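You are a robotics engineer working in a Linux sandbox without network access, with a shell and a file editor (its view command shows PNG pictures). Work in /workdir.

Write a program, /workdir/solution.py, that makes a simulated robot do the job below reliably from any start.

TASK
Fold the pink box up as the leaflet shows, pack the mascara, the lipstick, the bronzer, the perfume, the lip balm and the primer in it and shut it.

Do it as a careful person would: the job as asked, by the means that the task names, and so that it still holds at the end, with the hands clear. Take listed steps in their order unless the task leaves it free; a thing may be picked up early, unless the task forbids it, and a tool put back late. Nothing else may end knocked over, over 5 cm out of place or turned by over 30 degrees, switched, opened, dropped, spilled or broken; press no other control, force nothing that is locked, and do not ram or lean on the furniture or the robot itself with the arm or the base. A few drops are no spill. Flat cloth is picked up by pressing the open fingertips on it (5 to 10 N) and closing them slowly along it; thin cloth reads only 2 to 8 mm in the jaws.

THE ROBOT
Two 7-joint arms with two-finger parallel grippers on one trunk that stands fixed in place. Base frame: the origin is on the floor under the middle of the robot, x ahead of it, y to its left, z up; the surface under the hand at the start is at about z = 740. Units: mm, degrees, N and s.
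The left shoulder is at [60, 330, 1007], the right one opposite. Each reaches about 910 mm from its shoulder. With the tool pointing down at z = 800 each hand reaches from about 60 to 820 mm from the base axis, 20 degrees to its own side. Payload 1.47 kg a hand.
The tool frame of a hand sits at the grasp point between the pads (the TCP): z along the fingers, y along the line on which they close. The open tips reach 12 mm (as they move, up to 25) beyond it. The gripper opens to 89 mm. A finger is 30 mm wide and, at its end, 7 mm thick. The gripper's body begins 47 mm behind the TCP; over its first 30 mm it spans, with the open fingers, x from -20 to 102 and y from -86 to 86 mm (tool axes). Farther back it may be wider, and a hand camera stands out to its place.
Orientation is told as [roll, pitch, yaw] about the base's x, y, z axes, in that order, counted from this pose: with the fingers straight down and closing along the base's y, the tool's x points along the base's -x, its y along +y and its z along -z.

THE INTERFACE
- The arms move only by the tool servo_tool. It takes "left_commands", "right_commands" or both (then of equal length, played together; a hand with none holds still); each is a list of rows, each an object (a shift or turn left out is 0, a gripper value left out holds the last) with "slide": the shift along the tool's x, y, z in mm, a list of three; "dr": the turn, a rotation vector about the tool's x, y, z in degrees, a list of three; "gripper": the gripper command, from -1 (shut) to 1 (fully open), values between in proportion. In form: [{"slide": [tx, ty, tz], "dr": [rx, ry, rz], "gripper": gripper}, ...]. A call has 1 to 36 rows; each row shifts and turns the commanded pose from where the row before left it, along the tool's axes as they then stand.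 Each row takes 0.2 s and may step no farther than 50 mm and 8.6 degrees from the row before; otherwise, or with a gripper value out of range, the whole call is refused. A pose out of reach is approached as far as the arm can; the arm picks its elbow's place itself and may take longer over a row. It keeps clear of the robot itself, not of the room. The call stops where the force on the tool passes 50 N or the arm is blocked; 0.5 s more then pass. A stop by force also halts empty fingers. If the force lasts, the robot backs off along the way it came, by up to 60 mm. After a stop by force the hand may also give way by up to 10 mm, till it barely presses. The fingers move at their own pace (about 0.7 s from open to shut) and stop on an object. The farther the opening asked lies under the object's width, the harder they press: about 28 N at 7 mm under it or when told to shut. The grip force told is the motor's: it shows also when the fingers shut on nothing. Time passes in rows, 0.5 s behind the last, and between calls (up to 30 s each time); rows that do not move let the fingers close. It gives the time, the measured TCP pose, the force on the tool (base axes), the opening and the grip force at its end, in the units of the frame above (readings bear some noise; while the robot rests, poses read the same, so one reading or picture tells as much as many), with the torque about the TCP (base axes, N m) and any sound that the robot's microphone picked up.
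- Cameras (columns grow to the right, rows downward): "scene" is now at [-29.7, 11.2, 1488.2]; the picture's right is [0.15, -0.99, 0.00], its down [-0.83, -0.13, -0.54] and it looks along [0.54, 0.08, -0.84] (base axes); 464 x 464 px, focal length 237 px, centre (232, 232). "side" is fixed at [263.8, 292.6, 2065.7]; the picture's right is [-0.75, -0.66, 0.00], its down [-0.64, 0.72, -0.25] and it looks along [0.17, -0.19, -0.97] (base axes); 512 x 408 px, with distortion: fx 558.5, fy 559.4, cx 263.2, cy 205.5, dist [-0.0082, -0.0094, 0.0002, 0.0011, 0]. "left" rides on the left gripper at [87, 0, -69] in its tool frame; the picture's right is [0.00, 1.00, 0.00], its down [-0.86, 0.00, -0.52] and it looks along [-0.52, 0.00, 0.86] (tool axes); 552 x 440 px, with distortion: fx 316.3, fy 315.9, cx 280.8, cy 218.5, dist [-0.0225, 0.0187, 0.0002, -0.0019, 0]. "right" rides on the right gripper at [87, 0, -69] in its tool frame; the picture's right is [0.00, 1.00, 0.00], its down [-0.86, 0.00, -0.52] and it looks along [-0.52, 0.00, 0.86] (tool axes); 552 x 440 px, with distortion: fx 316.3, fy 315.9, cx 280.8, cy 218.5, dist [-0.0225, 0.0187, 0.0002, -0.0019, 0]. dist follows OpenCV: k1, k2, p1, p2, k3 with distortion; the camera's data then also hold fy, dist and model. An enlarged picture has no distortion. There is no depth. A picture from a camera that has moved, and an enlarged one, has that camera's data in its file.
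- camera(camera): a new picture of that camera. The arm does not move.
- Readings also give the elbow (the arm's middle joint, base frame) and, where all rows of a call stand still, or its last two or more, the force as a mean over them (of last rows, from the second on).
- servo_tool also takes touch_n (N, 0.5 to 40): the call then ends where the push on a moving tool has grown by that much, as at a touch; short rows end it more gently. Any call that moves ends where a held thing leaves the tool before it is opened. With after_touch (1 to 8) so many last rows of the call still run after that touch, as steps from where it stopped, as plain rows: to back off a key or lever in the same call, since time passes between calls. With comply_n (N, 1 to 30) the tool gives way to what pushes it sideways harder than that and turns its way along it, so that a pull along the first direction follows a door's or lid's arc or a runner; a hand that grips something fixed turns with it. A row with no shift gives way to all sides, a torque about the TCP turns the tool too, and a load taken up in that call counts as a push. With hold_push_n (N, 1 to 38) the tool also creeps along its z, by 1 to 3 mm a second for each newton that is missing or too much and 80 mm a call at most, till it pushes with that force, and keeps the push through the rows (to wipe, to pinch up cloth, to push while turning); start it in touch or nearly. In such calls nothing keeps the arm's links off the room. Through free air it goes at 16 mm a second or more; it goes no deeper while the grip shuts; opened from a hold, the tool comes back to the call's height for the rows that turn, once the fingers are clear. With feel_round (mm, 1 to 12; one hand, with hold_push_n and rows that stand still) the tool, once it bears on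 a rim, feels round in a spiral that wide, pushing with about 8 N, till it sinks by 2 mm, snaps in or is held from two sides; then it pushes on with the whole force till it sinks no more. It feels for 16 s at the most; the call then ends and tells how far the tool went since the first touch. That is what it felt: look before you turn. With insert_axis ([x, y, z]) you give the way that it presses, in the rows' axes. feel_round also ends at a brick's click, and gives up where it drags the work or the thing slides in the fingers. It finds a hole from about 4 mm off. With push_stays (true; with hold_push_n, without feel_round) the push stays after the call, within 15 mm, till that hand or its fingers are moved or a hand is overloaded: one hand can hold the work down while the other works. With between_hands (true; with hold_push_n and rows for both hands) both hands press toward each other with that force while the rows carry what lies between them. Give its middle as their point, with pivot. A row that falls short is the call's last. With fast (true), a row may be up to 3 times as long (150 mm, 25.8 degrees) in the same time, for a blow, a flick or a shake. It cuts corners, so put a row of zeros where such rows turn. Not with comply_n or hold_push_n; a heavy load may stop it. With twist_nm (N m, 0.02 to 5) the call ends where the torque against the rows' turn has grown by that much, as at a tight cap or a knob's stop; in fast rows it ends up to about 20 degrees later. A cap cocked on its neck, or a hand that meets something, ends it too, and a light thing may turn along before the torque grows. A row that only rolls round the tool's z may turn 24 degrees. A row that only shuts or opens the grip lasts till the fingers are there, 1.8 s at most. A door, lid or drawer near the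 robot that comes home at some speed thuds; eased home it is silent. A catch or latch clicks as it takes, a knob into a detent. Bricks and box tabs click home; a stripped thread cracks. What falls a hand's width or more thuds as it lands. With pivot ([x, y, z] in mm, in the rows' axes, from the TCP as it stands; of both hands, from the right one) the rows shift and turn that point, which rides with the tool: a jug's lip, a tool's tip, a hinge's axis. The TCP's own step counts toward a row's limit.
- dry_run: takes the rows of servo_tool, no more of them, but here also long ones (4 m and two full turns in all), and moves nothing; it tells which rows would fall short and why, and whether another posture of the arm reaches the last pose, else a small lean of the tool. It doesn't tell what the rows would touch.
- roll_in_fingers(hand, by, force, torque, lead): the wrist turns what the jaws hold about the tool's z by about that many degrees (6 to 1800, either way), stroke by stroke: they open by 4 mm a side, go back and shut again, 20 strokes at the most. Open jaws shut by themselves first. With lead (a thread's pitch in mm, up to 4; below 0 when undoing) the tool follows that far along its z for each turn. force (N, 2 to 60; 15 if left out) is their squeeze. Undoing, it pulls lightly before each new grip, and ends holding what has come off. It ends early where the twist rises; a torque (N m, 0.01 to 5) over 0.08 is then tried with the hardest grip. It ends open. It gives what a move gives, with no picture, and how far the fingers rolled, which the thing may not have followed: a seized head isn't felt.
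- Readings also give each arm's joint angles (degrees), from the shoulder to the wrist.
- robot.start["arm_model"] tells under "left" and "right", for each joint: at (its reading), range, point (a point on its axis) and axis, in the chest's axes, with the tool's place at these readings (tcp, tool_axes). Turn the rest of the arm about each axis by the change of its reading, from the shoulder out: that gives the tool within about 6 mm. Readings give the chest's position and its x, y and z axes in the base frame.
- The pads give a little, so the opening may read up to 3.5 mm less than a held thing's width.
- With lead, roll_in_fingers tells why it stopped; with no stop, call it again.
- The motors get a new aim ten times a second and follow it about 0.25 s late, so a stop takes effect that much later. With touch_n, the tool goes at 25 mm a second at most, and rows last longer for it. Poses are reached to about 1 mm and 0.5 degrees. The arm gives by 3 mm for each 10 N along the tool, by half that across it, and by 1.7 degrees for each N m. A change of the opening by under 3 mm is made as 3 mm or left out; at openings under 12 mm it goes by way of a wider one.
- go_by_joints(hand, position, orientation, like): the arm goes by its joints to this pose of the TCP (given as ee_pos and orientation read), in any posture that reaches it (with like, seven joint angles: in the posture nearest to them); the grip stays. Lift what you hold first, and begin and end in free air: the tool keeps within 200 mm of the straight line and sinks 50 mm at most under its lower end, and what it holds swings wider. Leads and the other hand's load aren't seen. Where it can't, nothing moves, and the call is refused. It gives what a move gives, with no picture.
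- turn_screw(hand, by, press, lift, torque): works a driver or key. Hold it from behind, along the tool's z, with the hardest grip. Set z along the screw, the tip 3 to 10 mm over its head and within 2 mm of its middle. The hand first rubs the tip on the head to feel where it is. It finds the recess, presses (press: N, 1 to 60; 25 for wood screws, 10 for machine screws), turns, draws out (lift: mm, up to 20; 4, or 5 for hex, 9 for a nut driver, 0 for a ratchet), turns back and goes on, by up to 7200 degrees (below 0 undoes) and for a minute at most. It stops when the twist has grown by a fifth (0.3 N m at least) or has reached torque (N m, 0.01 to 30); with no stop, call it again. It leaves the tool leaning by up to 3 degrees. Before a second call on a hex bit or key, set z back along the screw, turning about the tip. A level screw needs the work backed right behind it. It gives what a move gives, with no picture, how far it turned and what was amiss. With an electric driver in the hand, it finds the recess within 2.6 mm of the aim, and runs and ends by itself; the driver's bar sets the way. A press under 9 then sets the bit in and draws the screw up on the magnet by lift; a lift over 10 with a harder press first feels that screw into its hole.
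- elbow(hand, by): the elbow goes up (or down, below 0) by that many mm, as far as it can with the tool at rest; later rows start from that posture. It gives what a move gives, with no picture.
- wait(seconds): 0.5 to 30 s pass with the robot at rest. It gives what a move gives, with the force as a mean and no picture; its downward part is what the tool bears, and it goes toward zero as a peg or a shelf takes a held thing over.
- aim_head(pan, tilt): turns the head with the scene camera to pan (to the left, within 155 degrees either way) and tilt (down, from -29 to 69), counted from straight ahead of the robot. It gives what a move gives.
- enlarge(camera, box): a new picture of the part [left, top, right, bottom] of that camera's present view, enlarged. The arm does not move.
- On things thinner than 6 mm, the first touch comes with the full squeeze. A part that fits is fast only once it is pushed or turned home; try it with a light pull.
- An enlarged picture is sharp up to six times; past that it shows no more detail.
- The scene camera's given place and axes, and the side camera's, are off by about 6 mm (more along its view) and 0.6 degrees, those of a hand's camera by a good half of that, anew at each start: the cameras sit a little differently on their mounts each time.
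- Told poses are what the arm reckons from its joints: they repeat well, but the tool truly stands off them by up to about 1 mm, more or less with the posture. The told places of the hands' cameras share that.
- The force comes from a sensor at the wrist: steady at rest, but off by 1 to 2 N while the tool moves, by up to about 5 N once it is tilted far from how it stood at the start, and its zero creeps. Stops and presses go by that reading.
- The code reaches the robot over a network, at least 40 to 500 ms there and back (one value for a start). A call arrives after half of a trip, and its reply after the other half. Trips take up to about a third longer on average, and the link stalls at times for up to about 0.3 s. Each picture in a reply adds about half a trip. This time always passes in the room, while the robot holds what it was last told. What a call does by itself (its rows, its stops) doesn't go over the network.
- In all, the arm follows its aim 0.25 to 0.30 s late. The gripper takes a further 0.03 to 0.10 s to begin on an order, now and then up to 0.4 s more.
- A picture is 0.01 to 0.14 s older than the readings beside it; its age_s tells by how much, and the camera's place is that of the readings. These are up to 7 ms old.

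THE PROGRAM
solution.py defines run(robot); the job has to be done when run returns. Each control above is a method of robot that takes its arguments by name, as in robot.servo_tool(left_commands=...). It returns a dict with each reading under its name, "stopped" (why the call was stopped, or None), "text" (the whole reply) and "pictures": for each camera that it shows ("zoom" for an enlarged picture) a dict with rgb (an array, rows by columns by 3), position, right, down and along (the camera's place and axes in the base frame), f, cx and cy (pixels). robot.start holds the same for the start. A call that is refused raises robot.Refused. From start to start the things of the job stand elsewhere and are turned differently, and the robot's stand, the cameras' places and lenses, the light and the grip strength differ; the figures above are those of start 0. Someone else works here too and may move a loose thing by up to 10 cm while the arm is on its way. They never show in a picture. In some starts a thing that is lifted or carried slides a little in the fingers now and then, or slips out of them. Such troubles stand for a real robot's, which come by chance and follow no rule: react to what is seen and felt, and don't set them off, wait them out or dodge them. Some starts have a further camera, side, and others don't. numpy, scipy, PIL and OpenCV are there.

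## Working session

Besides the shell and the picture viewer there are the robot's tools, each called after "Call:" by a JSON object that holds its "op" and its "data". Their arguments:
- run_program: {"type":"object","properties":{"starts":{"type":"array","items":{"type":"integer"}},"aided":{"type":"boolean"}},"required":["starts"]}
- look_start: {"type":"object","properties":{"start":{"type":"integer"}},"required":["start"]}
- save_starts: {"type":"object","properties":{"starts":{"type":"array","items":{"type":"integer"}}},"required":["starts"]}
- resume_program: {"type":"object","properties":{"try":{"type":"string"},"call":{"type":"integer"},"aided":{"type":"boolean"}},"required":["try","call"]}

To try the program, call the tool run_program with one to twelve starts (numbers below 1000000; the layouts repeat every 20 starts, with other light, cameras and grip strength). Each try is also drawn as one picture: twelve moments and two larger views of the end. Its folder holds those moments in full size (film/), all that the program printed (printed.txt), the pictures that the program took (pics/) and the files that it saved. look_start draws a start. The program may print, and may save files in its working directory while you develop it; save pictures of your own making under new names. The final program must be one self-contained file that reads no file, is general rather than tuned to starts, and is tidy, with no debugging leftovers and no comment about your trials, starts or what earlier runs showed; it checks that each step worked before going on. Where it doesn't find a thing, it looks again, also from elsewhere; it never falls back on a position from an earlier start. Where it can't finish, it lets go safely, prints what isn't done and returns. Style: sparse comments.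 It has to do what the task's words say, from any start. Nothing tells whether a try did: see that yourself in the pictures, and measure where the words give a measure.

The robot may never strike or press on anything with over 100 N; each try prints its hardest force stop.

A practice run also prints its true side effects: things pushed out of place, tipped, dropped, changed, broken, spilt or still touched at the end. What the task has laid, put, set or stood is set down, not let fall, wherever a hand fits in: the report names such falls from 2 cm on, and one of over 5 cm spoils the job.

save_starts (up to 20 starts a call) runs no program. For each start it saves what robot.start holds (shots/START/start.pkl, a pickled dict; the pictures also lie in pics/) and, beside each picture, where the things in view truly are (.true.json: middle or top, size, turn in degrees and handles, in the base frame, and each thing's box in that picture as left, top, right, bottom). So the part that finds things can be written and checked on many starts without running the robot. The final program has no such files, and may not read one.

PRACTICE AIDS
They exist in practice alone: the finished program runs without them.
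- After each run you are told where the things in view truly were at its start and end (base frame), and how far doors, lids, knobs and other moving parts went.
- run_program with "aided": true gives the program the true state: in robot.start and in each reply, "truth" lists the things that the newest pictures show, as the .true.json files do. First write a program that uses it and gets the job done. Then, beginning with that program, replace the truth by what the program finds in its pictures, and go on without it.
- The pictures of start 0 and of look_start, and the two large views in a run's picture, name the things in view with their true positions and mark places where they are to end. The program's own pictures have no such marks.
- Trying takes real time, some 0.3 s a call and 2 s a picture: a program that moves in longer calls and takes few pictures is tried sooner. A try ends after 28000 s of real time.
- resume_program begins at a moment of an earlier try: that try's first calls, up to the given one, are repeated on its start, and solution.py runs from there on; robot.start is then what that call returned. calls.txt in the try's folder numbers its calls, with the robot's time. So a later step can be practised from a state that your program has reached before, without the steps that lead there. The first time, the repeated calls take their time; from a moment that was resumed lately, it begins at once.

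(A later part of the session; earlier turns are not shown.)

Call:
{"op": "run_program", "data": {"starts": [0,1,2,4,5,6,7,8], "aided": true}}

```text
start 0: the program ran to its end; ended at 578 s after 355 calls; force stops 0; side effects: none; picture: runs/072_start0/film.png
truly, at the start (base frame, mm): pink box middle [430.0, 180.0, 741.0], turned -91.0 degrees; mascara middle [505.0, -78.0, 757.0], turned -105.0 degrees; pink box inside top [431.0, 180.0, 743.0], turned -91.0 degrees; lipstick middle [582.0, -86.0, 758.0], turned -105.0 degrees; bronzer middle [425.0, -30.0, 757.0], turned -105.0 degrees; perfume middle [558.0, -177.0, 761.0], turned -105.0 degrees; lip balm middle [460.0, -163.0, 758.0], turned -105.0 degrees; primer middle [398.0, -122.0, 760.0], turned -105.0 degrees; pink box right side middle [428.0, 57.0, 741.0], turned to 0.0 degrees (shut 90.0, open 0.0); pink box back wall middle [523.0, 179.0, 741.0], turned to -0.0 degrees (shut 90.0, open 0.0); pink box right back ear middle [521.0, 56.0, 741.0], turned to 0.0 degrees (shut 90.0, open 0.0); pink box front wall middle [336.0, 181.0, 741.0], turned to -0.0 degrees (shut 90.0, open 0.0); pink box right front ear middle [333.0, 58.0, 741.0], turned to 0.0 degrees (shut 90.0, open 0.0); pink box wall top middle [311.0, 181.0, 741.0], turned to -0.0 degrees (shut 90.0, open 0.0); small work board middle [486.0, -104.0, 744.0], turned -105.0 degrees; pink box inner wall middle [287.0, 181.0, 741.0], turned to -0.0 degrees (shut 90.0, open 0.0)
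truly, at the end (base frame, mm): pink box middle [453.0, 194.0, 742.0], turned -90.0 degrees; mascara middle [505.0, -78.0, 757.0], turned -105.0 degrees; pink box inside top [454.0, 194.0, 743.0], turned -90.0 degrees; lipstick middle [582.0, -86.0, 758.0], turned -105.0 degrees; bronzer middle [425.0, -30.0, 757.0], turned -105.0 degrees; perfume middle [558.0, -177.0, 761.0], turned -105.0 degrees; lip balm middle [460.0, -163.0, 758.0], turned -105.0 degrees; primer middle [398.0, -122.0, 760.0], turned -105.0 degrees; pink box wall top middle [384.0, 194.0, 784.0], turned to 91.1 degrees (shut 90.0, open 0.0); pink box right front ear middle [385.0, 120.0, 762.0], turned to 89.6 degrees (shut 90.0, open 0.0); pink box inner wall middle [388.0, 194.0, 763.0], turned to 88.0 degrees (shut 90.0, open 0.0); pink box front wall middle [381.0, 194.0, 763.0], turned to 89.3 degrees (shut 90.0, open 0.0); pink box right side middle [453.0, 93.0, 763.0], turned to 91.1 degrees (shut 90.0, open 0.0); pink box left side middle [452.0, 295.0, 763.0], turned to 91.7 degrees (shut 90.0, open 0.0); pink box right back ear middle [522.0, 118.0, 762.0], turned to 88.8 degrees (shut 90.0, open 0.0); pink box left back ear middle [521.0, 271.0, 762.0], turned to 88.4 degrees (shut 90.0, open 0.0)
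truly, parts that move: pink box right side turns from 90 (shut) to 0 (open) degrees: 0 at the start, 0 to 141.2 on the way, 91.1 at the end; pink box back wall turns from 90 (shut) to 0 (open) degrees: -0 at the start, -0.1 to 0.1 on the way, -0 at the end; pink box right back ear turns from 90 (shut) to 0 (open) degrees: 0 at the start, -13 to 172 on the way, 88.8 at the end; pink box front wall turns from 90 (shut) to 0 (open) degrees: -0 at the start, -0 to 90.6 on the way, 89.3 at the end; pink box right front ear turns from 90 (shut) to 0 (open) degrees: 0 at the start, -13.1 to 172 on the way, 89.6 at the end; pink box wall top turns from 90 (shut) to 0 (open) degrees: -0 at the start, -0 to 92.8 on the way, 91.1 at the end; pink box inner wall turns from 90 (shut) to 0 (open) degrees: -0 at the start, -1.5 to 110.9 on the way, 88 at the end; pink box lid turns from 90 (shut) to 0 (open) degrees: -0 at the start, -0 to -0 on the way, -0 at the end
Not done, as the front stands at 61 degrees only: the inner wall and its tabs, drawing the box near, the left wing, the right wing, the flap, the back wall, packing the mascara, packing the lipstick, packing the bronzer, packing the perfume, packing the lip balm, packing the primer, checking the contents, shutting the lid.

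start 1: the program ran to its end; ended at 743 s after 424 calls; force stops 1, the hardest at 50 N; side effects: none; picture: runs/072_start1/film.png
truly, at the start (base frame, mm): pink box middle [435.0, 164.0, 741.0], turned -92.0 degrees; mascara middle [497.0, -62.0, 757.0], turned -90.0 degrees; pink box inside top [436.0, 164.0, 743.0], turned -92.0 degrees; lipstick middle [573.0, -50.0, 758.0], turned -90.0 degrees; bronzer middle [407.0, -35.0, 757.0], turned -90.0 degrees; perfume middle [572.0, -144.0, 761.0], turned -90.0 degrees; lip balm middle [474.0, -155.0, 758.0], turned -90.0 degrees; primer middle [404.0, -131.0, 760.0], turned -90.0 degrees; pink box right side middle [429.0, 41.0, 741.0], turned to 0.0 degrees (shut 90.0, open 0.0); pink box back wall middle [528.0, 161.0, 741.0], turned to -0.0 degrees (shut 90.0, open 0.0); pink box right back ear middle [522.0, 38.0, 741.0], turned to 0.0 degrees (shut 90.0, open 0.0); pink box front wall middle [341.0, 168.0, 741.0], turned to -0.0 degrees (shut 90.0, open 0.0); pink box right front ear middle [334.0, 46.0, 741.0], turned to -0.0 degrees (shut 90.0, open 0.0); pink box wall top middle [317.0, 169.0, 741.0], turned to -0.0 degrees (shut 90.0, open 0.0); small work board middle [484.0, -91.0, 744.0], turned -90.0 degrees; pink box inner wall middle [292.0, 170.0, 741.0], turned to 0.0 degrees (shut 90.0, open 0.0)
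truly, at the end (base frame, mm): pink box middle [456.0, 212.0, 742.0], turned -90.0 degrees; mascara middle [497.0, -62.0, 757.0], turned -90.0 degrees; pink box inside top [458.0, 213.0, 743.0], turned -90.0 degrees; lipstick middle [573.0, -50.0, 758.0], turned -90.0 degrees; bronzer middle [407.0, -35.0, 757.0], turned -90.0 degrees; perfume middle [572.0, -144.0, 761.0], turned -90.0 degrees; lip balm middle [474.0, -155.0, 758.0], turned -90.0 degrees; primer middle [404.0, -131.0, 760.0], turned -90.0 degrees; pink box wall top middle [388.0, 212.0, 784.0], turned to 92.0 degrees (shut 90.0, open 0.0); pink box right side middle [457.0, 112.0, 763.0], turned to 91.6 degrees (shut 90.0, open 0.0); pink box inner wall middle [392.0, 212.0, 763.0], turned to 87.0 degrees (shut 90.0, open 0.0); pink box front wall middle [384.0, 212.0, 763.0], turned to 89.3 degrees (shut 90.0, open 0.0); pink box left side middle [456.0, 313.0, 763.0], turned to 91.8 degrees (shut 90.0, open 0.0); pink box right back ear middle [525.0, 136.0, 762.0], turned to 89.7 degrees (shut 90.0, open 0.0); pink box left back ear middle [524.0, 289.0, 762.0], turned to 89.0 degrees (shut 90.0, open 0.0); pink box left front ear middle [387.0, 286.0, 762.0], turned to 89.6 degrees (shut 90.0, open 0.0)
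truly, parts that move: pink box right side turns from 90 (shut) to 0 (open) degrees: 0 at the start, 0 to 141 on the way, 91.6 at the end; pink box back wall turns from 90 (shut) to 0 (open) degrees: -0 at the start, -0.1 to -0 on the way, -0 at the end; pink box right back ear turns from 90 (shut) to 0 (open) degrees: 0 at the start, -12.4 to 172 on the way, 89.7 at the end; pink box front wall turns from 90 (shut) to 0 (open) degrees: -0 at the start, -0 to 90.7 on the way, 89.3 at the end; pink box right front ear turns from 90 (shut) to 0 (open) degrees: -0 at the start, -12.4 to 172 on the way, 89.6 at the end; pink box wall top turns from 90 (shut) to 0 (open) degrees: -0 at the start, -0 to 92.4 on the way, 92 at the end; pink box inner wall turns from 90 (shut) to 0 (open) degrees: 0 at the start, -1.5 to 110.6 on the way, 87 at the end; pink box lid turns from 90 (shut) to 0 (open) degrees: 0 at the start, 0 to 0 on the way, 0 at the end
Not done, as the front stands at 61 degrees only: the inner wall and its tabs, drawing the box near, the left wing, the right wing, the flap, the back wall, packing the mascara, packing the lipstick, packing the bronzer, packing the perfume, packing the lip balm, packing the primer, checking the contents, shutting the lid.

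start 2: the program ran to its end; ended at 1069 s after 620 calls; force stops 0; side effects: none; picture: runs/072_start2/film.png
truly, at the start (base frame, mm): pink box middle [483.0, 103.0, 741.0], turned -93.0 degrees; mascara middle [555.0, -119.0, 757.0], turned -87.0 degrees; pink box inside top [484.0, 103.0, 743.0], turned -93.0 degrees; lipstick middle [630.0, -104.0, 758.0], turned -87.0 degrees; bronzer middle [464.0, -98.0, 757.0], turned -87.0 degrees; perfume middle [635.0, -198.0, 761.0], turned -87.0 degrees; lip balm middle [537.0, -214.0, 758.0], turned -87.0 degrees; primer middle [466.0, -194.0, 760.0], turned -87.0 degrees; small work board middle [544.0, -150.0, 744.0], turned -87.0 degrees; pink box front wall middle [390.0, 108.0, 741.0], turned to -0.0 degrees (shut 90.0, open 0.0); pink box wall top middle [365.0, 109.0, 741.0], turned to -0.0 degrees (shut 90.0, open 0.0); pink box left side middle [489.0, 226.0, 741.0], turned to 0.0 degrees (shut 90.0, open 0.0); pink box left front ear middle [394.0, 231.0, 741.0], turned to -0.0 degrees (shut 90.0, open 0.0); pink box inner wall middle [340.0, 111.0, 741.0], turned to -0.0 degrees (shut 90.0, open 0.0); pink box back wall middle [576.0, 98.0, 741.0], turned to -0.0 degrees (shut 90.0, open 0.0); pink box left back ear middle [582.0, 221.0, 741.0], turned to 0.0 degrees (shut 90.0, open 0.0)
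truly, at the end (base frame, mm): pink box middle [395.0, 221.0, 741.0], turned -90.0 degrees; mascara middle [432.0, 255.0, 752.0], turned -90.0 degrees; pink box inside top [397.0, 221.0, 743.0], turned -90.0 degrees; lipstick middle [432.0, 167.0, 753.0], turned -91.0 degrees; bronzer middle [375.0, 157.0, 752.0], turned -47.0 degrees; perfume middle [379.0, 207.0, 756.0], turned 0.0 degrees; lip balm middle [600.0, -190.0, 758.0], turned -97.0 degrees; primer middle [466.0, -194.0, 760.0], turned -87.0 degrees; small work board middle [544.0, -150.0, 744.0], turned -87.0 degrees; pink box left side middle [396.0, 322.0, 763.0], turned to 91.6 degrees (shut 90.0, open 0.0); pink box left back ear middle [464.0, 297.0, 762.0], turned to 89.1 degrees (shut 90.0, open 0.0); pink box left lid wing middle [551.0, 314.0, 819.0], turned to 100.3 degrees (shut 90.0, open 0.0); pink box left front ear middle [327.0, 295.0, 762.0], turned to 89.6 degrees (shut 90.0, open 0.0); pink box wall top middle [326.0, 221.0, 785.0], turned to 89.2 degrees (shut 90.0, open 0.0); pink box right lid wing middle [549.0, 122.0, 819.0], turned to 89.1 degrees (shut 90.0, open 0.0); pink box inner wall middle [330.0, 221.0, 764.0], turned to 89.8 degrees (shut 90.0, open 0.0)
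truly, parts that move: pink box front wall turns from 90 (shut) to 0 (open) degrees: -0 at the start, -0 to 90.7 on the way, 89.3 at the end; pink box wall top turns from 90 (shut) to 0 (open) degrees: -0 at the start, -4.7 to 89.8 on the way, 89.2 at the end; pink box left side turns from 90 (shut) to 0 (open) degrees: 0 at the start, 0 to 141.8 on the way, 91.6 at the end; pink box left front ear turns from 90 (shut) to 0 (open) degrees: -0 at the start, -14.7 to 172 on the way, 89.6 at the end; pink box inner wall turns from 90 (shut) to 0 (open) degrees: -0 at the start, -5.9 to 111 on the way, 89.8 at the end; pink box back wall turns from 90 (shut) to 0 (open) degrees: -0 at the start, -0.2 to 89.7 on the way, 34.7 at the end; pink box left back ear turns from 90 (shut) to 0 (open) degrees: 0 at the start, -14.7 to 172 on the way, 89.1 at the end; pink box lid turns from 90 (shut) to 0 (open) degrees: 0 at the start, 0 to 0.1 on the way, 0.1 at the end
Not done, as the right hand met something on its way: packing the lip balm, packing the primer, checking the contents, shutting the lid.

start 4: the program ran to its end; ended at 1209 s after 544 calls; force stops 0; side effects: none; picture: runs/072_start4/film.png
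truly, at the start (base frame, mm): pink box middle [521.0, 93.0, 741.0], turned -107.0 degrees; mascara middle [497.0, -135.0, 757.0], turned -95.0 degrees; pink box inside top [523.0, 93.0, 743.0], turned -107.0 degrees; lipstick middle [573.0, -130.0, 758.0], turned -95.0 degrees; bronzer middle [409.0, -101.0, 757.0], turned -95.0 degrees; perfume middle [565.0, -224.0, 761.0], turned -95.0 degrees; lip balm middle [466.0, -227.0, 758.0], turned -95.0 degrees; primer middle [398.0, -196.0, 760.0], turned -95.0 degrees; pink box front wall middle [432.0, 121.0, 741.0], turned to -0.0 degrees (shut 90.0, open 0.0); pink box wall top middle [409.0, 128.0, 741.0], turned to -0.0 degrees (shut 90.0, open 0.0); pink box inner wall middle [385.0, 135.0, 741.0], turned to 0.0 degrees (shut 90.0, open 0.0); pink box left front ear middle [466.0, 239.0, 741.0], turned to -0.0 degrees (shut 90.0, open 0.0); pink box left side middle [558.0, 211.0, 741.0], turned to 0.0 degrees (shut 90.0, open 0.0); pink box right front ear middle [394.0, 4.0, 741.0], turned to -0.0 degrees (shut 90.0, open 0.0); pink box right side middle [485.0, -24.0, 741.0], turned to 0.0 degrees (shut 90.0, open 0.0); pink box back wall middle [611.0, 66.0, 741.0], turned to -0.0 degrees (shut 90.0, open 0.0)
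truly, at the end (base frame, mm): pink box middle [411.0, 217.0, 741.0], turned -90.0 degrees; mascara middle [450.0, 256.0, 752.0], turned -90.0 degrees; pink box inside top [413.0, 217.0, 743.0], turned -90.0 degrees; lipstick middle [448.0, 165.0, 753.0], turned -90.0 degrees; bronzer middle [393.0, 153.0, 752.0], turned -56.0 degrees; perfume middle [393.0, 203.0, 756.0], turned 0.0 degrees; lip balm middle [394.0, 245.0, 753.0], turned -56.0 degrees; primer middle [393.0, 288.0, 755.0], turned -56.0 degrees; pink box left lid wing middle [415.0, 314.0, 768.0], turned to 90.8 degrees (shut 90.0, open 0.0); pink box left side middle [410.0, 319.0, 763.0], turned to 89.2 degrees (shut 90.0, open 0.0); pink box right lid wing middle [416.0, 122.0, 768.0], turned to 96.0 degrees (shut 90.0, open 0.0); pink box right side middle [412.0, 116.0, 763.0], turned to 90.1 degrees (shut 90.0, open 0.0); pink box left back ear middle [479.0, 295.0, 763.0], turned to 89.3 degrees (shut 90.0, open 0.0); pink box right back ear middle [480.0, 141.0, 763.0], turned to 89.4 degrees (shut 90.0, open 0.0); pink box left front ear middle [342.0, 292.0, 763.0], turned to 89.5 degrees (shut 90.0, open 0.0); pink box right front ear middle [343.0, 143.0, 763.0], turned to 89.5 degrees (shut 90.0, open 0.0)
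truly, parts that move: pink box front wall turns from 90 (shut) to 0 (open) degrees: -0 at the start, -0 to 90.7 on the way, 89.3 at the end; pink box wall top turns from 90 (shut) to 0 (open) degrees: -0 at the start, -3.6 to 86.9 on the way, 86.8 at the end; pink box inner wall turns from 90 (shut) to 0 (open) degrees: 0 at the start, -4.7 to 111.2 on the way, 92.3 at the end; pink box left front ear turns from 90 (shut) to 0 (open) degrees: -0 at the start, -12.6 to 172 on the way, 89.5 at the end; pink box left side turns from 90 (shut) to 0 (open) degrees: 0 at the start, 0 to 141.1 on the way, 89.2 at the end; pink box right front ear turns from 90 (shut) to 0 (open) degrees: -0 at the start, -11.6 to 172 on the way, 89.5 at the end; pink box right side turns from 90 (shut) to 0 (open) degrees: 0 at the start, 0 to 140.6 on the way, 90.1 at the end; pink box back wall turns from 90 (shut) to 0 (open) degrees: -0 at the start, -0.1 to 90.6 on the way, 87.1 at the end
Not done, as the lid stands at 37 degrees only: shutting the lid.

start 5: the program ran to its end; ended at 724 s after 392 calls; force stops 0; side effects: none; picture: runs/072_start5/film.png
truly, at the start (base frame, mm): pink box middle [494.0, 175.0, 741.0], turned -73.0 degrees; mascara middle [503.0, -167.0, 757.0], turned 124.0 degrees; pink box inside top [496.0, 175.0, 743.0], turned -73.0 degrees; lipstick middle [447.0, -220.0, 758.0], turned 124.0 degrees; bronzer middle [592.0, -138.0, 757.0], turned 124.0 degrees; perfume middle [394.0, -142.0, 761.0], turned 124.0 degrees; lip balm middle [468.0, -77.0, 758.0], turned 124.0 degrees; primer middle [539.0, -57.0, 760.0], turned 124.0 degrees; pink box inner wall middle [358.0, 132.0, 741.0], turned to 0.0 degrees (shut 90.0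, open 0.0); pink box wall top middle [381.0, 139.0, 741.0], turned to -0.0 degrees (shut 90.0, open 0.0); pink box front wall middle [405.0, 147.0, 741.0], turned to -0.0 degrees (shut 90.0, open 0.0); small work board middle [496.0, -136.0, 744.0], turned 124.0 degrees; pink box right front ear middle [440.0, 29.0, 741.0], turned to -0.0 degrees (shut 90.0, open 0.0); pink box left front ear middle [366.0, 263.0, 741.0], turned to -0.0 degrees (shut 90.0, open 0.0); pink box right side middle [531.0, 57.0, 741.0], turned to 0.0 degrees (shut 90.0, open 0.0); pink box left side middle [457.0, 292.0, 741.0], turned to 0.0 degrees (shut 90.0, open 0.0)
truly, at the end (base frame, mm): pink box middle [395.0, 221.0, 741.0], turned -90.0 degrees; mascara middle [430.0, 261.0, 752.0], turned -89.0 degrees; pink box inside top [397.0, 221.0, 743.0], turned -90.0 degrees; lipstick middle [429.0, 172.0, 753.0], turned -90.0 degrees; bronzer middle [592.0, -138.0, 757.0], turned 124.0 degrees; perfume middle [394.0, -142.0, 761.0], turned 124.0 degrees; lip balm middle [468.0, -77.0, 758.0], turned 124.0 degrees; primer middle [539.0, -57.0, 760.0], turned 124.0 degrees; small work board middle [496.0, -136.0, 744.0], turned 124.0 degrees; pink box left side middle [394.0, 323.0, 763.0], turned to 89.0 degrees (shut 90.0, open 0.0); pink box left back ear middle [463.0, 299.0, 763.0], turned to 89.2 degrees (shut 90.0, open 0.0); pink box left lid wing middle [549.0, 319.0, 819.0], turned to 90.0 degrees (shut 90.0, open 0.0); pink box left front ear middle [326.0, 295.0, 763.0], turned to 89.5 degrees (shut 90.0, open 0.0); pink box right lid wing middle [550.0, 125.0, 819.0], turned to 89.9 degrees (shut 90.0, open 0.0); pink box right side middle [395.0, 119.0, 763.0], turned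 to 89.9 degrees (shut 90.0, open 0.0); pink box wall top middle [326.0, 221.0, 785.0], turned to 87.8 degrees (shut 90.0, open 0.0)
truly, parts that move: pink box inner wall turns from 90 (shut) to 0 (open) degrees: 0 at the start, -1.5 to 111.1 on the way, 91.2 at the end; pink box wall top turns from 90 (shut) to 0 (open) degrees: -0 at the start, -0 to 87.9 on the way, 87.8 at the end; pink box front wall turns from 90 (shut) to 0 (open) degrees: -0 at the start, -0 to 90.7 on the way, 89.3 at the end; pink box right front ear turns from 90 (shut) to 0 (open) degrees: -0 at the start, -12.3 to 172 on the way, 89.5 at the end; pink box left front ear turns from 90 (shut) to 0 (open) degrees: -0 at the start, -12.5 to 172 on the way, 89.5 at the end; pink box right side turns from 90 (shut) to 0 (open) degrees: 0 at the start, 0 to 140.9 on the way, 89.9 at the end; pink box left side turns from 90 (shut) to 0 (open) degrees: 0 at the start, 0 to 141 on the way, 89 at the end; pink box back wall turns from 90 (shut) to 0 (open) degrees: -0 at the start, -0.1 to 88.5 on the way, 34.5 at the end
Not done, as the right hand met something on its way: packing the bronzer, packing the perfume, packing the lip balm, packing the primer, checking the contents, shutting the lid.

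start 6: the program ran to its end; ended at 868 s after 478 calls; force stops 0; side effects: none; picture: runs/072_start6/film.png
truly, at the start (base frame, mm): pink box middle [509.0, 135.0, 741.0], turned -99.0 degrees; mascara middle [538.0, -193.0, 757.0], turned 170.0 degrees; pink box inside top [511.0, 134.0, 743.0], turned -99.0 degrees; lipstick middle [537.0, -270.0, 758.0], turned 170.0 degrees; bronzer middle [579.0, -109.0, 757.0], turned 170.0 degrees; perfume middle [444.0, -254.0, 761.0], turned 170.0 degrees; lip balm middle [449.0, -156.0, 758.0], turned 170.0 degrees; primer middle [485.0, -91.0, 760.0], turned 170.0 degrees; pink box front wall middle [417.0, 149.0, 741.0], turned to -0.0 degrees (shut 90.0, open 0.0); pink box wall top middle [392.0, 152.0, 741.0], turned to -0.0 degrees (shut 90.0, open 0.0); pink box inner wall middle [368.0, 156.0, 741.0], turned to 0.0 degrees (shut 90.0, open 0.0); pink box right front ear middle [396.0, 27.0, 741.0], turned to -0.0 degrees (shut 90.0, open 0.0); small work board middle [511.0, -176.0, 744.0], turned 170.0 degrees; pink box right side middle [491.0, 13.0, 741.0], turned to 0.0 degrees (shut 90.0, open 0.0); pink box left front ear middle [434.0, 271.0, 741.0], turned to -0.0 degrees (shut 90.0, open 0.0); pink box back wall middle [601.0, 121.0, 741.0], turned to -0.0 degrees (shut 90.0, open 0.0)
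truly, at the end (base frame, mm): pink box middle [407.0, 220.0, 741.0], turned -90.0 degrees; mascara middle [445.0, 260.0, 752.0], turned -90.0 degrees; pink box inside top [409.0, 220.0, 743.0], turned -90.0 degrees; lipstick middle [443.0, 169.0, 753.0], turned -90.0 degrees; bronzer middle [390.0, 157.0, 752.0], turned -161.0 degrees; perfume middle [391.0, 204.0, 756.0], turned -180.0 degrees; lip balm middle [392.0, 249.0, 753.0], turned -150.0 degrees; primer middle [391.0, 292.0, 755.0], turned -150.0 degrees; pink box left lid wing middle [412.0, 317.0, 769.0], turned to 88.7 degrees (shut 90.0, open 0.0); pink box right lid wing middle [411.0, 123.0, 769.0], turned to 89.7 degrees (shut 90.0, open 0.0); pink box left side middle [407.0, 322.0, 763.0], turned to 89.0 degrees (shut 90.0, open 0.0); pink box right side middle [407.0, 119.0, 763.0], turned to 90.0 degrees (shut 90.0, open 0.0); pink box left back ear middle [476.0, 297.0, 763.0], turned to 89.3 degrees (shut 90.0, open 0.0); pink box right back ear middle [475.0, 143.0, 763.0], turned to 89.3 degrees (shut 90.0, open 0.0); pink box right front ear middle [338.0, 146.0, 763.0], turned to 89.5 degrees (shut 90.0, open 0.0); pink box lid middle [414.0, 220.0, 785.0], turned to 92.5 degrees (shut 90.0, open 0.0)
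truly, parts that move: pink box front wall turns from 90 (shut) to 0 (open) degrees: -0 at the start, -0 to 90.7 on the way, 89.3 at the end; pink box wall top turns from 90 (shut) to 0 (open) degrees: -0 at the start, -4 to 89.2 on the way, 89.2 at the end; pink box inner wall turns from 90 (shut) to 0 (open) degrees: 0 at the start, -5.1 to 110.3 on the way, 89.9 at the end; pink box right front ear turns from 90 (shut) to 0 (open) degrees: -0 at the start, -12.7 to 172 on the way, 89.5 at the end; pink box right side turns from 90 (shut) to 0 (open) degrees: 0 at the start, 0 to 141.1 on the way, 90 at the end; pink box left front ear turns from 90 (shut) to 0 (open) degrees: -0 at the start, -13.2 to 172 on the way, 89.5 at the end; pink box back wall turns from 90 (shut) to 0 (open) degrees: -0 at the start, -0.1 to 90.6 on the way, 87 at the end; pink box lid turns from 90 (shut) to 0 (open) degrees: 0 at the start, 0 to 92.5 on the way, 92.5 at the end
The box is folded, packed and shut.

start 7: the program ran to its end; ended at 934 s after 532 calls; force stops 0; side effects: none; picture: runs/072_start7/film.png
truly, at the start (base frame, mm): pink box middle [481.0, 167.0, 741.0], turned -92.0 degrees; mascara middle [446.0, -47.0, 757.0], turned -92.0 degrees; pink box inside top [483.0, 167.0, 743.0], turned -92.0 degrees; lipstick middle [522.0, -37.0, 758.0], turned -92.0 degrees; bronzer middle [356.0, -18.0, 757.0], turned -92.0 degrees; perfume middle [519.0, -131.0, 761.0], turned -92.0 degrees; lip balm middle [421.0, -140.0, 758.0], turned -92.0 degrees; primer middle [351.0, -114.0, 760.0], turned -92.0 degrees; pink box front wall middle [388.0, 171.0, 741.0], turned to -0.0 degrees (shut 90.0, open 0.0); pink box wall top middle [363.0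, 171.0, 741.0], turned to -0.0 degrees (shut 90.0, open 0.0); pink box right side middle [476.0, 44.0, 741.0], turned to 0.0 degrees (shut 90.0, open 0.0); pink box inner wall middle [339.0, 172.0, 741.0], turned to 0.0 degrees (shut 90.0, open 0.0); pink box right front ear middle [381.0, 48.0, 741.0], turned to -0.0 degrees (shut 90.0, open 0.0); pink box back wall middle [574.0, 163.0, 741.0], turned to -0.0 degrees (shut 90.0, open 0.0); small work board middle [433.0, -77.0, 744.0], turned -92.0 degrees; pink box left side middle [486.0, 290.0, 741.0], turned to 0.0 degrees (shut 90.0, open 0.0)
truly, at the end (base frame, mm): pink box middle [393.0, 216.0, 741.0], turned -90.0 degrees; mascara middle [430.0, 253.0, 752.0], turned -90.0 degrees; pink box inside top [394.0, 216.0, 743.0], turned -90.0 degrees; lipstick middle [432.0, 163.0, 753.0], turned -90.0 degrees; bronzer middle [375.0, 151.0, 752.0], turned -52.0 degrees; perfume middle [376.0, 200.0, 756.0], turned 0.0 degrees; lip balm middle [374.0, 242.0, 753.0], turned -48.0 degrees; primer middle [374.0, 287.0, 755.0], turned -51.0 degrees; pink box left lid wing middle [396.0, 313.0, 768.0], turned to 88.8 degrees (shut 90.0, open 0.0); pink box left side middle [392.0, 318.0, 763.0], turned to 89.2 degrees (shut 90.0, open 0.0); pink box right side middle [393.0, 114.0, 763.0], turned to 90.2 degrees (shut 90.0, open 0.0); pink box right lid wing middle [398.0, 121.0, 768.0], turned to 96.8 degrees (shut 90.0, open 0.0); small work board middle [433.0, -77.0, 744.0], turned -92.0 degrees; pink box left back ear middle [461.0, 294.0, 763.0], turned to 89.3 degrees (shut 90.0, open 0.0); pink box right back ear middle [462.0, 139.0, 763.0], turned to 89.3 degrees (shut 90.0, open 0.0); pink box left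 front ear middle [324.0, 290.0, 763.0], turned to 89.5 degrees (shut 90.0, open 0.0)
truly, parts that move: pink box front wall turns from 90 (shut) to 0 (open) degrees: -0 at the start, -0 to 90.6 on the way, 89.3 at the end; pink box wall top turns from 90 (shut) to 0 (open) degrees: -0 at the start, -0 to 89.5 on the way, 89.4 at the end; pink box right side turns from 90 (shut) to 0 (open) degrees: 0 at the start, 0 to 141.5 on the way, 90.2 at the end; pink box inner wall turns from 90 (shut) to 0 (open) degrees: 0 at the start, -1.5 to 110.6 on the way, 89.6 at the end; pink box right front ear turns from 90 (shut) to 0 (open) degrees: -0 at the start, -13.5 to 172 on the way, 89.5 at the end; pink box back wall turns from 90 (shut) to 0 (open) degrees: -0 at the start, -0.1 to 90.6 on the way, 87.1 at the end; pink box left side turns from 90 (shut) to 0 (open) degrees: 0 at the start, 0 to 141.4 on the way, 89.2 at the end; pink box lid turns from 90 (shut) to 0 (open) degrees: 0 at the start, 0 to 93.4 on the way, 93.4 at the end
The box is folded, packed and shut.

start 8: the program ran to its end; ended at 775 s after 445 calls; force stops 0; side effects: none; picture: runs/072_start8/film.png
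truly, at the start (base frame, mm): pink box middle [489.0, 184.0, 741.0], turned -75.0 degrees; mascara middle [470.0, -104.0, 757.0], turned -98.0 degrees; pink box inside top [491.0, 185.0, 743.0], turned -75.0 degrees; lipstick middle [547.0, -104.0, 758.0], turned -98.0 degrees; bronzer middle [385.0, -65.0, 757.0], turned -98.0 degrees; perfume middle [533.0, -197.0, 761.0], turned -98.0 degrees; lip balm middle [434.0, -194.0, 758.0], turned -98.0 degrees; primer middle [369.0, -160.0, 760.0], turned -98.0 degrees; small work board middle [454.0, -132.0, 744.0], turned -98.0 degrees; pink box front wall middle [399.0, 160.0, 741.0], turned to -0.0 degrees (shut 90.0, open 0.0); pink box right front ear middle [428.0, 41.0, 741.0], turned to -0.0 degrees (shut 90.0, open 0.0); pink box wall top middle [375.0, 154.0, 741.0], turned to -0.0 degrees (shut 90.0, open 0.0); pink box right side middle [521.0, 65.0, 741.0], turned to 0.0 degrees (shut 90.0, open 0.0); pink box inner wall middle [351.0, 148.0, 741.0], turned to 0.0 degrees (shut 90.0, open 0.0); pink box back wall middle [579.0, 208.0, 741.0], turned to -0.0 degrees (shut 90.0, open 0.0); pink box right back ear middle [610.0, 89.0, 741.0], turned to 0.0 degrees (shut 90.0, open 0.0)
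truly, at the end (base frame, mm): pink box middle [394.0, 221.0, 741.0], turned -90.0 degrees; mascara middle [431.0, 261.0, 752.0], turned -91.0 degrees; pink box inside top [396.0, 221.0, 743.0], turned -90.0 degrees; lipstick middle [430.0, 171.0, 753.0], turned -91.0 degrees; bronzer middle [373.0, 159.0, 752.0], turned -60.0 degrees; perfume middle [375.0, 207.0, 756.0], turned -1.0 degrees; lip balm middle [375.0, 249.0, 753.0], turned -59.0 degrees; primer middle [377.0, 293.0, 755.0], turned -60.0 degrees; pink box left lid wing middle [399.0, 318.0, 769.0], turned to 89.1 degrees (shut 90.0, open 0.0); pink box right lid wing middle [398.0, 124.0, 769.0], turned to 89.5 degrees (shut 90.0, open 0.0); pink box left side middle [395.0, 323.0, 763.0], turned to 89.0 degrees (shut 90.0, open 0.0); pink box right side middle [394.0, 119.0, 763.0], turned to 90.2 degrees (shut 90.0, open 0.0); pink box left back ear middle [463.0, 298.0, 763.0], turned to 89.4 degrees (shut 90.0, open 0.0); pink box right back ear middle [462.0, 143.0, 763.0], turned to 89.3 degrees (shut 90.0, open 0.0); pink box left front ear middle [326.0, 296.0, 763.0], turned to 89.5 degrees (shut 90.0, open 0.0); small work board middle [454.0, -132.0, 744.0], turned -98.0 degrees
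truly, parts that move: pink box front wall turns from 90 (shut) to 0 (open) degrees: -0 at the start, -0 to 90.6 on the way, 89.3 at the end; pink box right front ear turns from 90 (shut) to 0 (open) degrees: -0 at the start, -12.1 to 172 on the way, 89.5 at the end; pink box wall top turns from 90 (shut) to 0 (open) degrees: -0 at the start, -0 to 84.9 on the way, 84.8 at the end; pink box right side turns from 90 (shut) to 0 (open) degrees: 0 at the start, 0 to 140.9 on the way, 90.2 at the end; pink box inner wall turns from 90 (shut) to 0 (open) degrees: 0 at the start, -1.5 to 111 on the way, 94.2 at the end; pink box back wall turns from 90 (shut) to 0 (open) degrees: -0 at the start, -0.1 to 90.6 on the way, 87 at the end; pink box right back ear turns from 90 (shut) to 0 (open) degrees: 0 at the start, -12.1 to 172 on the way, 89.3 at the end; pink box lid turns from 90 (shut) to 0 (open) degrees: 0 at the start, 0 to 92.5 on the way, 92.5 at the end
The box is folded, packed and shut.
```

```bash
cd /workdir; for s in 0 1 2 4 5 6 7 8; do echo "== $s"; grep -E "FAILED|BAD|WON|#" runs/072_start$s/log.txt | cut -c1-230 | head -24; done
```

```text
== 0
   # stopped in row 3 (left hand): the held thing left the tool; the commanded pose is now the measured one
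   # heard: click, click
      rivals [0, 0, 0]>[0, 0, 0]:1302 [12, 18, 1]>[12, 18, 1]:1302 [35, 25, 3]>[62, 2, 2]:2238 [48, 45, 20]>[62, 44, 22]:1824 [50, 50, 58]>[62, 46, 58]:1824 [90, 73, 107]>[90, 71, 107]:1758 WON
FAILED the front stands at 62 degrees only n=183
      rivals [0, 0, 0]>[0, 0, 0]:1326 [12, 18, 1]>[12, 18, 1]:1326 [35, 25, 3]>[62, 25, 3]:1908 [48, 45, 20]>[62, 44, 21]:1884 [50, 50, 58]>[62, 49, 61]:1926 [90, 73, 107]>[89, 72, 107]:1800 WON
FAILED the front stands at 62 degrees only n=239
      rivals [0, 0, 0]>[0, 0, 0]:1356 [12, 18, 1]>[12, 18, 1]:1356 [35, 25, 3]>[62, 2, 2]:2304 [48, 45, 20]>[62, 44, 21]:1932 [50, 50, 58]>[61, 49, 61]:1884 [90, 73, 107]>[89, 72, 107]:1854 WON
FAILED the front stands at 62 degrees only n=297
      rivals [0, 0, 0]>[0, 0, 0]:1338 [12, 18, 1]>[12, 18, 1]:1338 [35, 25, 3]>[61, 24, 3]:1938 [48, 45, 20]>[61, 43, 21]:1884 [50, 50, 58]>[61, 49, 60]:1920 [90, 73, 107]>[89, 72, 107]:1818 WON
FAILED the front stands at 61 degrees only n=353
== 1
   # stopped in row 6 (left hand): the force on the tool passed its limit at 50 N (the readings are from after the stop); the commanded
FAILED a panel's edge is not where it was seen n=51
      rivals [0]>[-22]:1209 [24]>[46]:1697 [49]>[48]:1409 [73]>[73]:1559 WON
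FAILED the left side stands at 46 degrees only n=109
   # stopped in row 3 (left hand): the held thing left the tool; the commanded pose is now the measured one
   # heard: click, click
      rivals [0, 0, 0]>[0, 0, 0]:1278 [12, 18, 1]>[12, 18, 1]:1272 [35, 25, 3]>[62, 2, -6]:2208 [48, 45, 20]>[62, 46, 22]:1782 [50, 50, 58]>[63, 49, 57]:1548 [90, 73, 107]>[89, 72, 107]:1734 WON
FAILED the front stands at 62 degrees only n=254
      rivals [0, 0, 0]>[0, 0, 0]:1314 [12, 18, 1]>[12, 18, 1]:1302 [35, 25, 3]>[62, 2, 0]:2220 [48, 45, 20]>[62, 45, 22]:1824 [50, 50, 58]>[62, 50, 60]:1806 [90, 73, 107]>[89, 72, 107]:1842 WON
FAILED the front stands at 62 degrees only n=309
      rivals [0, 0, 0]>[0, 0, 0]:1266 [12, 18, 1]>[12, 18, 1]:1272 [35, 25, 3]>[62, 2, 0]:2208 [48, 45, 20]>[63, 47, 21]:1590 [50, 50, 58]>[63, 51, 59]:1608 [90, 73, 107]>[89, 72, 107]:1752 WON
FAILED the front stands at 62 degrees only n=367
      rivals [0, 0, 0]>[0, 0, 0]:1266 [12, 18, 1]>[12, 18, 1]:1248 [35, 25, 3]>[61, 1, -2]:2274 [48, 45, 20]>[63, 46, 20]:1536 [50, 50, 58]>[63, 51, 58]:1620 [90, 73, 107]>[89, 72, 107]:1674 WON
FAILED the front stands at 61 degrees only n=422
== 2
      rivals [0]>[-24]:1162 [24]>[45]:1680 [49]>[47]:1362 [73]>[73]:1452 WON
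FAILED the left side stands at 45 degrees only n=65
   # stopped in row 4 (left hand): the held thing left the tool; the commanded pose is now the measured one
   # heard: click, click
      rivals [0, 0, 0]>[0, 0, 0]:1320 [12, 18, 1]>[12, 18, 1]:1320 [35, 25, 3]>[62, 1, -2]:2400 [48, 45, 20]>[62, 44, 22]:1824 [50, 50, 58]>[62, 46, 58]:1878 [90, 73, 107]>[90, 73, 107]:1812 WON
FAILED the front stands at 62 degrees only n=195
      rivals [0, 0, 0]>[0, 0, 0]:1248 [12, 18, 1]>[12, 18, 1]:1248 [35, 25, 3]>[62, 1, -2]:2466 [48, 45, 20]>[62, 44, 22]:1890 [50, 50, 58]>[62, 49, 61]:1932 [90, 73, 107]>[90, 73, 107]:1794 WON
FAILED the front stands at 62 degrees only n=252
      rivals [0, 0, 0]>[0, 0, 0]:2076 [12, 18, 1]>[12, 18, 1]:2064 [35, 25, 3]>[62, 1, -6]:2976 [48, 45, 20]>[62, 43, 21]:2610 [50, 50, 58]>[62, 48, 60]:2604 [90, 73, 107]>[90, 72, 107]:2586 WON
      rivals [0]>[0]:1218 [30]>[46]:1470 [60]>[61]:1284 [90]>[94]:1290 WON
FAILED the left wing stands at 46 degrees only n=360
      rivals [0]>[0]:1272 [30]>[46]:1512 [60]>[61]:1320 [90]>[94]:1350 WON
FAILED the left wing stands at 46 degrees only n=387
      rivals [0]>[30]:2064 [30]>[47]:2298 [60]>[93]:2388 [90]>[94]:2262 WON
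      rivals [0]>[0]:1248 [30]>[46]:1530 [60]>[61]:1350 [90]>[94]:1362 WON
FAILED the left wing stands at 46 degrees only n=414
FAILED the lip balm is not in the fingers n=587
   # the right forearm leant on something, up to 21 N | stopped in row 9 (right hand): the arm was blocked (forearm on something outside); the commanded pose is now the measured one
FAILED the right hand met something on its way n=599
   # the right forearm leant on something, up to 20 N | stopped in row 16 (right hand): the arm was blocked (forearm on something outside); the commanded pose is now the measured one
FAILED the right hand met something on its way n=608
   # the right forearm leant on something, up to 65 N | hardest press of base, trunk or arm so far: 65 N | stopped in row 15 (right hand): the arm was blocked (forearm on something outside); the commanded pose is now the measured 
FAILED the right hand met something on its way n=617
   # the right forearm leant on something, up to 35 N | hardest press of base, trunk or arm so far: 65 N
== 4
      rivals [0]>[-24]:1168 [24]>[45]:1614 [49]>[47]:1314 [73]>[74]:1452 WON
FAILED the left side stands at 45 degrees only n=67
   # stopped in row 4 (left hand): the held thing left the tool; the commanded pose is now the measured one
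   # heard: click, click
      rivals [0]>[0]:1410 [30]>[45]:1662 [60]>[77]:1602 [90]>[91]:1512 WON
FAILED the right wing stands at 45 degrees only n=267
FAILED the perfume is not in the fingers n=398
   # stopped in row 5 (left hand): the held thing left the tool; the commanded pose is now the measured one
      rivals [36, 0, 45]>[37, 0, 45]:888 [48, 18, 45]>[49, 18, 45]:882 [55, 40, 48]>[89, 37, 45]:1698 [75, 58, 50]>[89, 58, 50]:1092 [88, 76, 95]>[88, 93, 95]:1452 [88, 92, 87]>[88, 93, 87]:1458 WON
FAILED the lid stands at 37 degrees only n=483
      rivals [36, 0, 45]>[37, 0, 45]:1200 [48, 18, 45]>[88, 23, 45]:1662 [55, 40, 48]>[88, 91, 51]:2328 [75, 58, 50]>[89, 56, 50]:1608 [88, 76, 95]>[88, 93, 95]:1950 [88, 92, 87]>[88, 93, 87]:1950 WON
      rivals [36, 0, 45]>[37, 0, 45]:960 [48, 18, 45]>[49, 18, 45]:960 [55, 40, 48]>[89, 37, 46]:1782 [75, 58, 50]>[89, 37, 47]:1758 [88, 76, 95]>[88, 93, 95]:1470 [88, 92, 87]>[88, 93, 87]:1452 WON
FAILED the lid stands at 37 degrees only n=497
      rivals [36, 0, 45]>[37, 0, 45]:960 [48, 18, 45]>[49, 18, 45]:966 [55, 40, 48]>[89, 37, 45]:1758 [75, 58, 50]>[89, 37, 47]:1776 [88, 76, 95]>[88, 93, 95]:1446 [88, 92, 87]>[88, 93, 87]:1452 WON
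FAILED the lid stands at 37 degrees only n=528
      rivals [36, 0, 45]>[37, 0, 45]:1206 [48, 18, 45]>[85, 29, 45]:1596 [55, 40, 48]>[88, 91, 51]:2322 [75, 58, 50]>[88, 92, 50]:2292 [88, 76, 95]>[88, 93, 95]:1926 [88, 92, 87]>[88, 93, 87]:1938 WON
      rivals [36, 0, 45]>[37, 0, 45]:948 [48, 18, 45]>[49, 18, 45]:930 [55, 40, 48]>[89, 37, 45]:1734 [75, 58, 50]>[89, 37, 47]:1710 [88, 76, 95]>[88, 93, 95]:1422 [88, 92, 87]>[88, 93, 87]:1476 WON
FAILED the lid stands at 37 degrees only n=542
== 5
      rivals [0]>[-30]:1240 [24]>[44]:1704 [49]>[73]:1536 [73]>[73]:1530 WON
FAILED the left side stands at 44 degrees only n=67
   # stopped in row 5 (left hand): the held thing left the tool; the commanded pose is now the measured one
   # stopped in row 4 (left hand): the held thing left the tool; the commanded pose is now the measured one
   # heard: click, click
   # the right forearm leant on something, up to 24 N | stopped in row 6 (right hand): the arm was blocked (forearm on something outside); the commanded pose is now the measured one
FAILED the right hand met something on its way n=366
   # the right forearm leant on something, up to 5 N
   # the right forearm leant on something, up to 4 N
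   # the right forearm leant on something, up to 57 N | hardest press of base, trunk or arm so far: 56 N | stopped in row 14 (right hand): the arm was blocked (forearm on something outside); the commanded pose is now the measured 
FAILED the right hand met something on its way n=374
   # hardest press of base, trunk or arm so far: 56 N
   # hardest press of base, trunk or arm so far: 56 N
   # hardest press of base, trunk or arm so far: 56 N
   # hardest press of base, trunk or arm so far: 56 N
   # the right forearm leant on something, up to 60 N | hardest press of base, trunk or arm so far: 60 N | stopped in row 13 (right hand): the arm was blocked (forearm on something outside); the commanded pose is now the measured 
FAILED the right hand met something on its way n=382
   # hardest press of base, trunk or arm so far: 60 N
   # hardest press of base, trunk or arm so far: 60 N
   # hardest press of base, trunk or arm so far: 60 N
   # hardest press of base, trunk or arm so far: 60 N
   # the right forearm leant on something, up to 15 N | hardest press of base, trunk or arm so far: 60 N | stopped in row 11 (right hand): the arm was blocked (forearm on something outside); the commanded pose is now the measured 
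FAILED the right hand met something on its way n=390
   # the right forearm leant on something, up to 6 N | hardest press of base, trunk or arm so far: 60 N
== 6
      rivals [0]>[-25]:1127 [24]>[45]:1608 [49]>[46]:1350 [73]>[73]:1440 WON
FAILED the left side stands at 45 degrees only n=69
   # stopped in row 5 (left hand): the held thing left the tool; the commanded pose is now the measured one
   # stopped in row 4 (left hand): the held thing left the tool; the commanded pose is now the measured one
   # heard: click, click
FAILED the bronzer is not in the fingers n=361
   # the right forearm leant on something, up to 46 N | stopped in row 7 (right hand): the arm was blocked (forearm on something outside); the commanded pose is now the measured one
FAILED the right hand met something on its way n=388
   # the right forearm leant on something, up to 74 N | hardest press of base, trunk or arm so far: 72 N | stopped in row 4 (right hand): the arm was blocked (forearm on something outside); the commanded pose is now the measured o
   # hardest press of base, trunk or arm so far: 72 N
   # the right forearm leant on something, up to 78 N | hardest press of base, trunk or arm so far: 72 N | stopped in row 3 (right hand): the arm was blocked (forearm on something outside); the commanded pose is now the measured o
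FAILED the right hand met something on its way n=393
   # hardest press of base, trunk or arm so far: 72 N
   # hardest press of base, trunk or arm so far: 72 N
   # hardest press of base, trunk or arm so far: 72 N
   # the right forearm leant on something, up to 71 N | hardest press of base, trunk or arm so far: 72 N | stopped in row 2 (right hand): the arm was blocked (forearm on something outside); the commanded pose is now the measured o
FAILED the right hand met something on its way n=397
   # hardest press of base, trunk or arm so far: 72 N
   # hardest press of base, trunk or arm so far: 72 N
   # hardest press of base, trunk or arm so far: 72 N
   # hardest press of base, trunk or arm so far: 72 N
   # hardest press of base, trunk or arm so far: 72 N
   # hardest press of base, trunk or arm so far: 72 N
   # hardest press of base, trunk or arm so far: 72 N
== 7
      rivals [0]>[-24]:1217 [24]>[44]:1722 [49]>[51]:1326 [73]>[72]:1524 WON
FAILED the left side stands at 44 degrees only n=68
   # stopped in row 4 (left hand): the held thing left the tool; the commanded pose is now the measured one
   # heard: click, click
      rivals [0]>[0]:1530 [30]>[45]:1854 [60]>[78]:1782 [90]>[98]:1746 WON
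FAILED the right wing stands at 45 degrees only n=280
      rivals [0]>[0]:1500 [30]>[46]:1860 [60]>[78]:1734 [90]>[95]:1770 WON
FAILED the right wing stands at 46 degrees only n=305
      rivals [0]>[29]:2364 [30]>[47]:2610 [60]>[78]:2640 [90]>[93]:2754 WON
   # stopped in row 3 (left hand): the held thing left the tool; the commanded pose is now the measured one
      rivals [36, 0, 45]>[37, 0, 45]:930 [48, 18, 45]>[86, 28, 45]:1206 [55, 40, 48]>[89, 37, 45]:1842 [75, 58, 50]>[88, 90, 51]:1662 [88, 76, 95]>[88, 90, 95]:1494 [88, 92, 87]>[88, 99, 87]:1392 WON
FAILED the lid stands at 37 degrees only n=504
      rivals [36, 0, 45]>[36, 0, 45]:1176 [48, 18, 45]>[85, 28, 45]:1638 [55, 40, 48]>[88, 91, 52]:2298 [75, 58, 50]>[88, 91, 52]:2298 [88, 76, 95]>[88, 91, 95]:1938 [88, 92, 87]>[88, 91, 87]:1974 WON
      rivals [36, 0, 45]>[37, 0, 45]:966 [48, 18, 45]>[48, 18, 45]:960 [55, 40, 48]>[89, 37, 45]:1806 [75, 58, 50]>[88, 90, 51]:1698 [88, 76, 95]>[88, 91, 95]:1464 [88, 92, 87]>[88, 99, 87]:1386 WON
FAILED the lid stands at 37 degrees only n=518
      rivals [36, 0, 45]>[36, 0, 45]:1272 [48, 18, 45]>[88, 23, 45]:1668 [55, 40, 48]>[88, 91, 52]:2412 [75, 58, 50]>[88, 91, 51]:2304 [88, 76, 95]>[88, 91, 95]:1938 [88, 92, 87]>[88, 99, 87]:1944 WON
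      rivals [36, 0, 45]>[37, 0, 45]:954 [48, 18, 45]>[86, 28, 45]:1152 [55, 40, 48]>[88, 37, 51]:1380 [75, 58, 50]>[88, 90, 51]:1662 [88, 76, 95]>[88, 91, 95]:1464 [88, 92, 87]>[88, 99, 87]:1392 WON
== 8
      rivals [0]>[-28]:1251 [24]>[45]:1716 [49]>[48]:1422 [73]>[73]:1512 WON
FAILED the left side stands at 45 degrees only n=60
   # stopped in row 4 (left hand): the held thing left the tool; the commanded pose is now the measured one
   # heard: click, click
   # stopped in row 5 (left hand): the held thing left the tool; the commanded pose is now the measured one
```

```bash
cd /workdir && grep -n -B14 -A3 "passed its limit" runs/072_start1/log.txt | cut -c1-200; echo; grep -n -B8 -A3 "n=366" runs/072_start5/log.txt | cut -c1-200; sed -n 360,368p runs/072_start5/calls.txt | cut -c1-250; ls runs/072_start5/film | head -20; ls runs/072_start5
```

```text
1-STEP 0 finding the box n=0 t=0
2-board 0.66 [481.2 -90.    0. ]
3-  LOOK n=5 [433.1 165.   -2.7] moved [-0.5 -0.2  0.1] err [-1.9  1.  -0.5] L2700 stray [0, 0, 0] 
4-board 0.71 [485.  -91.2   0. ]
5-nearest 266.291899777287 home [455. 222. 740.]
6-STEP 1 laying the blank out n=5 t=10
7-  LOOK n=20 [454.6 220.7  -0.9] moved [ 1.3  3.2 -0.6] err [-2.4  0.7 -0.1] L1794 stray [0, 0, 0] 
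8-STEP 2 the right side n=20 t=35
9-  LOOK n=30 [455.3 220.1  -1. ] moved [ 0.3 -0.5 -0.2] err [-1.7  0.1 -0.3] L2106 stray [0, 0, 0] 
10-    hold l [-1.2 71.3  1.7] F [-4.9  2.1 27.6] w 0.0
11-    table r [   1.2 -165.3   -0.1] F [-0.3 -0.   3. ] w 0.0
12-    edge felt -0.9 r [   0.5 -158.6    0.3] F [ -1.5 -17.3   6.1] w 0.0
13:   # stopped in row 6 (left hand): the force on the tool passed its limit at 50 N (the readings are from after the stop); the commanded
14-    lifted r [  -0.5 -151.3   16.7] F [-1.1  1.1  0.9] w 0.0
15-    table r [  -0.1 -165.6    0.1] F [-0.5 -1.   2.3] w 0.0
16-    edge felt -21.3 r [   1.4 -138.2    0.2] F [-0.1 -3.9  2.3] w 0.0

144-lipstick grip 20.0 20.5
145-  LOOK n=359 [394.8 219.6   0. ] moved [-0.1  0.2 -0.1] err [-0.2 -1.4  0. ] L1692 stray [0, 0, 0] flap=47/?
146-    lipstick held [-2.5 -1. ] 0.51 [428.4 168.3  88. ] err [-1.6 -2.7 -2. ]
147-    down r [ 35.4 -49.4   9.2] F [ 0.1 -0.1  0.4] w 20.0
148-    lipstick spot 30 0.84 [428.8 168.6  90. ] err [-0.2 -3.4  0. ]
149-    placed [ 34. -51.] [ 36 -51]
150-STEP 17 packing the bronzer n=365 t=674
151-   # the right forearm leant on something, up to 24 N | stopped in row 6 (right hand): the arm was blocked (forearm on something outside); the commanded pose is now the measured one
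152:FAILED the right hand met something on its way n=366
153-   # the right forearm leant on something, up to 5 N
154-   # the right forearm leant on something, up to 4 N
155-  LOOK n=373 [395.6 220.    0.1] moved [0.8 0.4 0.1] err [ 0.6 -1.   0.1] L2088 stray [0, 0, 0] flap=47/?
360 664.9 s servo_tool
361 668.1 s servo_tool
362 669.4 s servo_tool
363 671.8 s servo_tool
364 671.9 s camera
365 674.4 s servo_tool
366 676.3 s servo_tool
367 677.4 s servo_tool
368 679.1 s servo_tool
00_0s.png
01_28s.png
02_72s.png
03_99s.png
04_129s.png
05_163s.png
06_236s.png
07_297s.png
08_372s.png
09_461s.png
10_641s.png
11_724s.png
calls.txt
film
film.png
log.txt
looks.pkl
pics
printed.txt
solution.py
state00.pkl
state01.pkl
state02.pkl
state03.pkl
state04.pkl
state05.pkl
state06.pkl
state07.pkl
state08.pkl
state09.pkl
state10.pkl
state11.pkl
state12.pkl
state13.pkl
state14.pkl
state15.pkl
state16.pkl
state17.pkl
```

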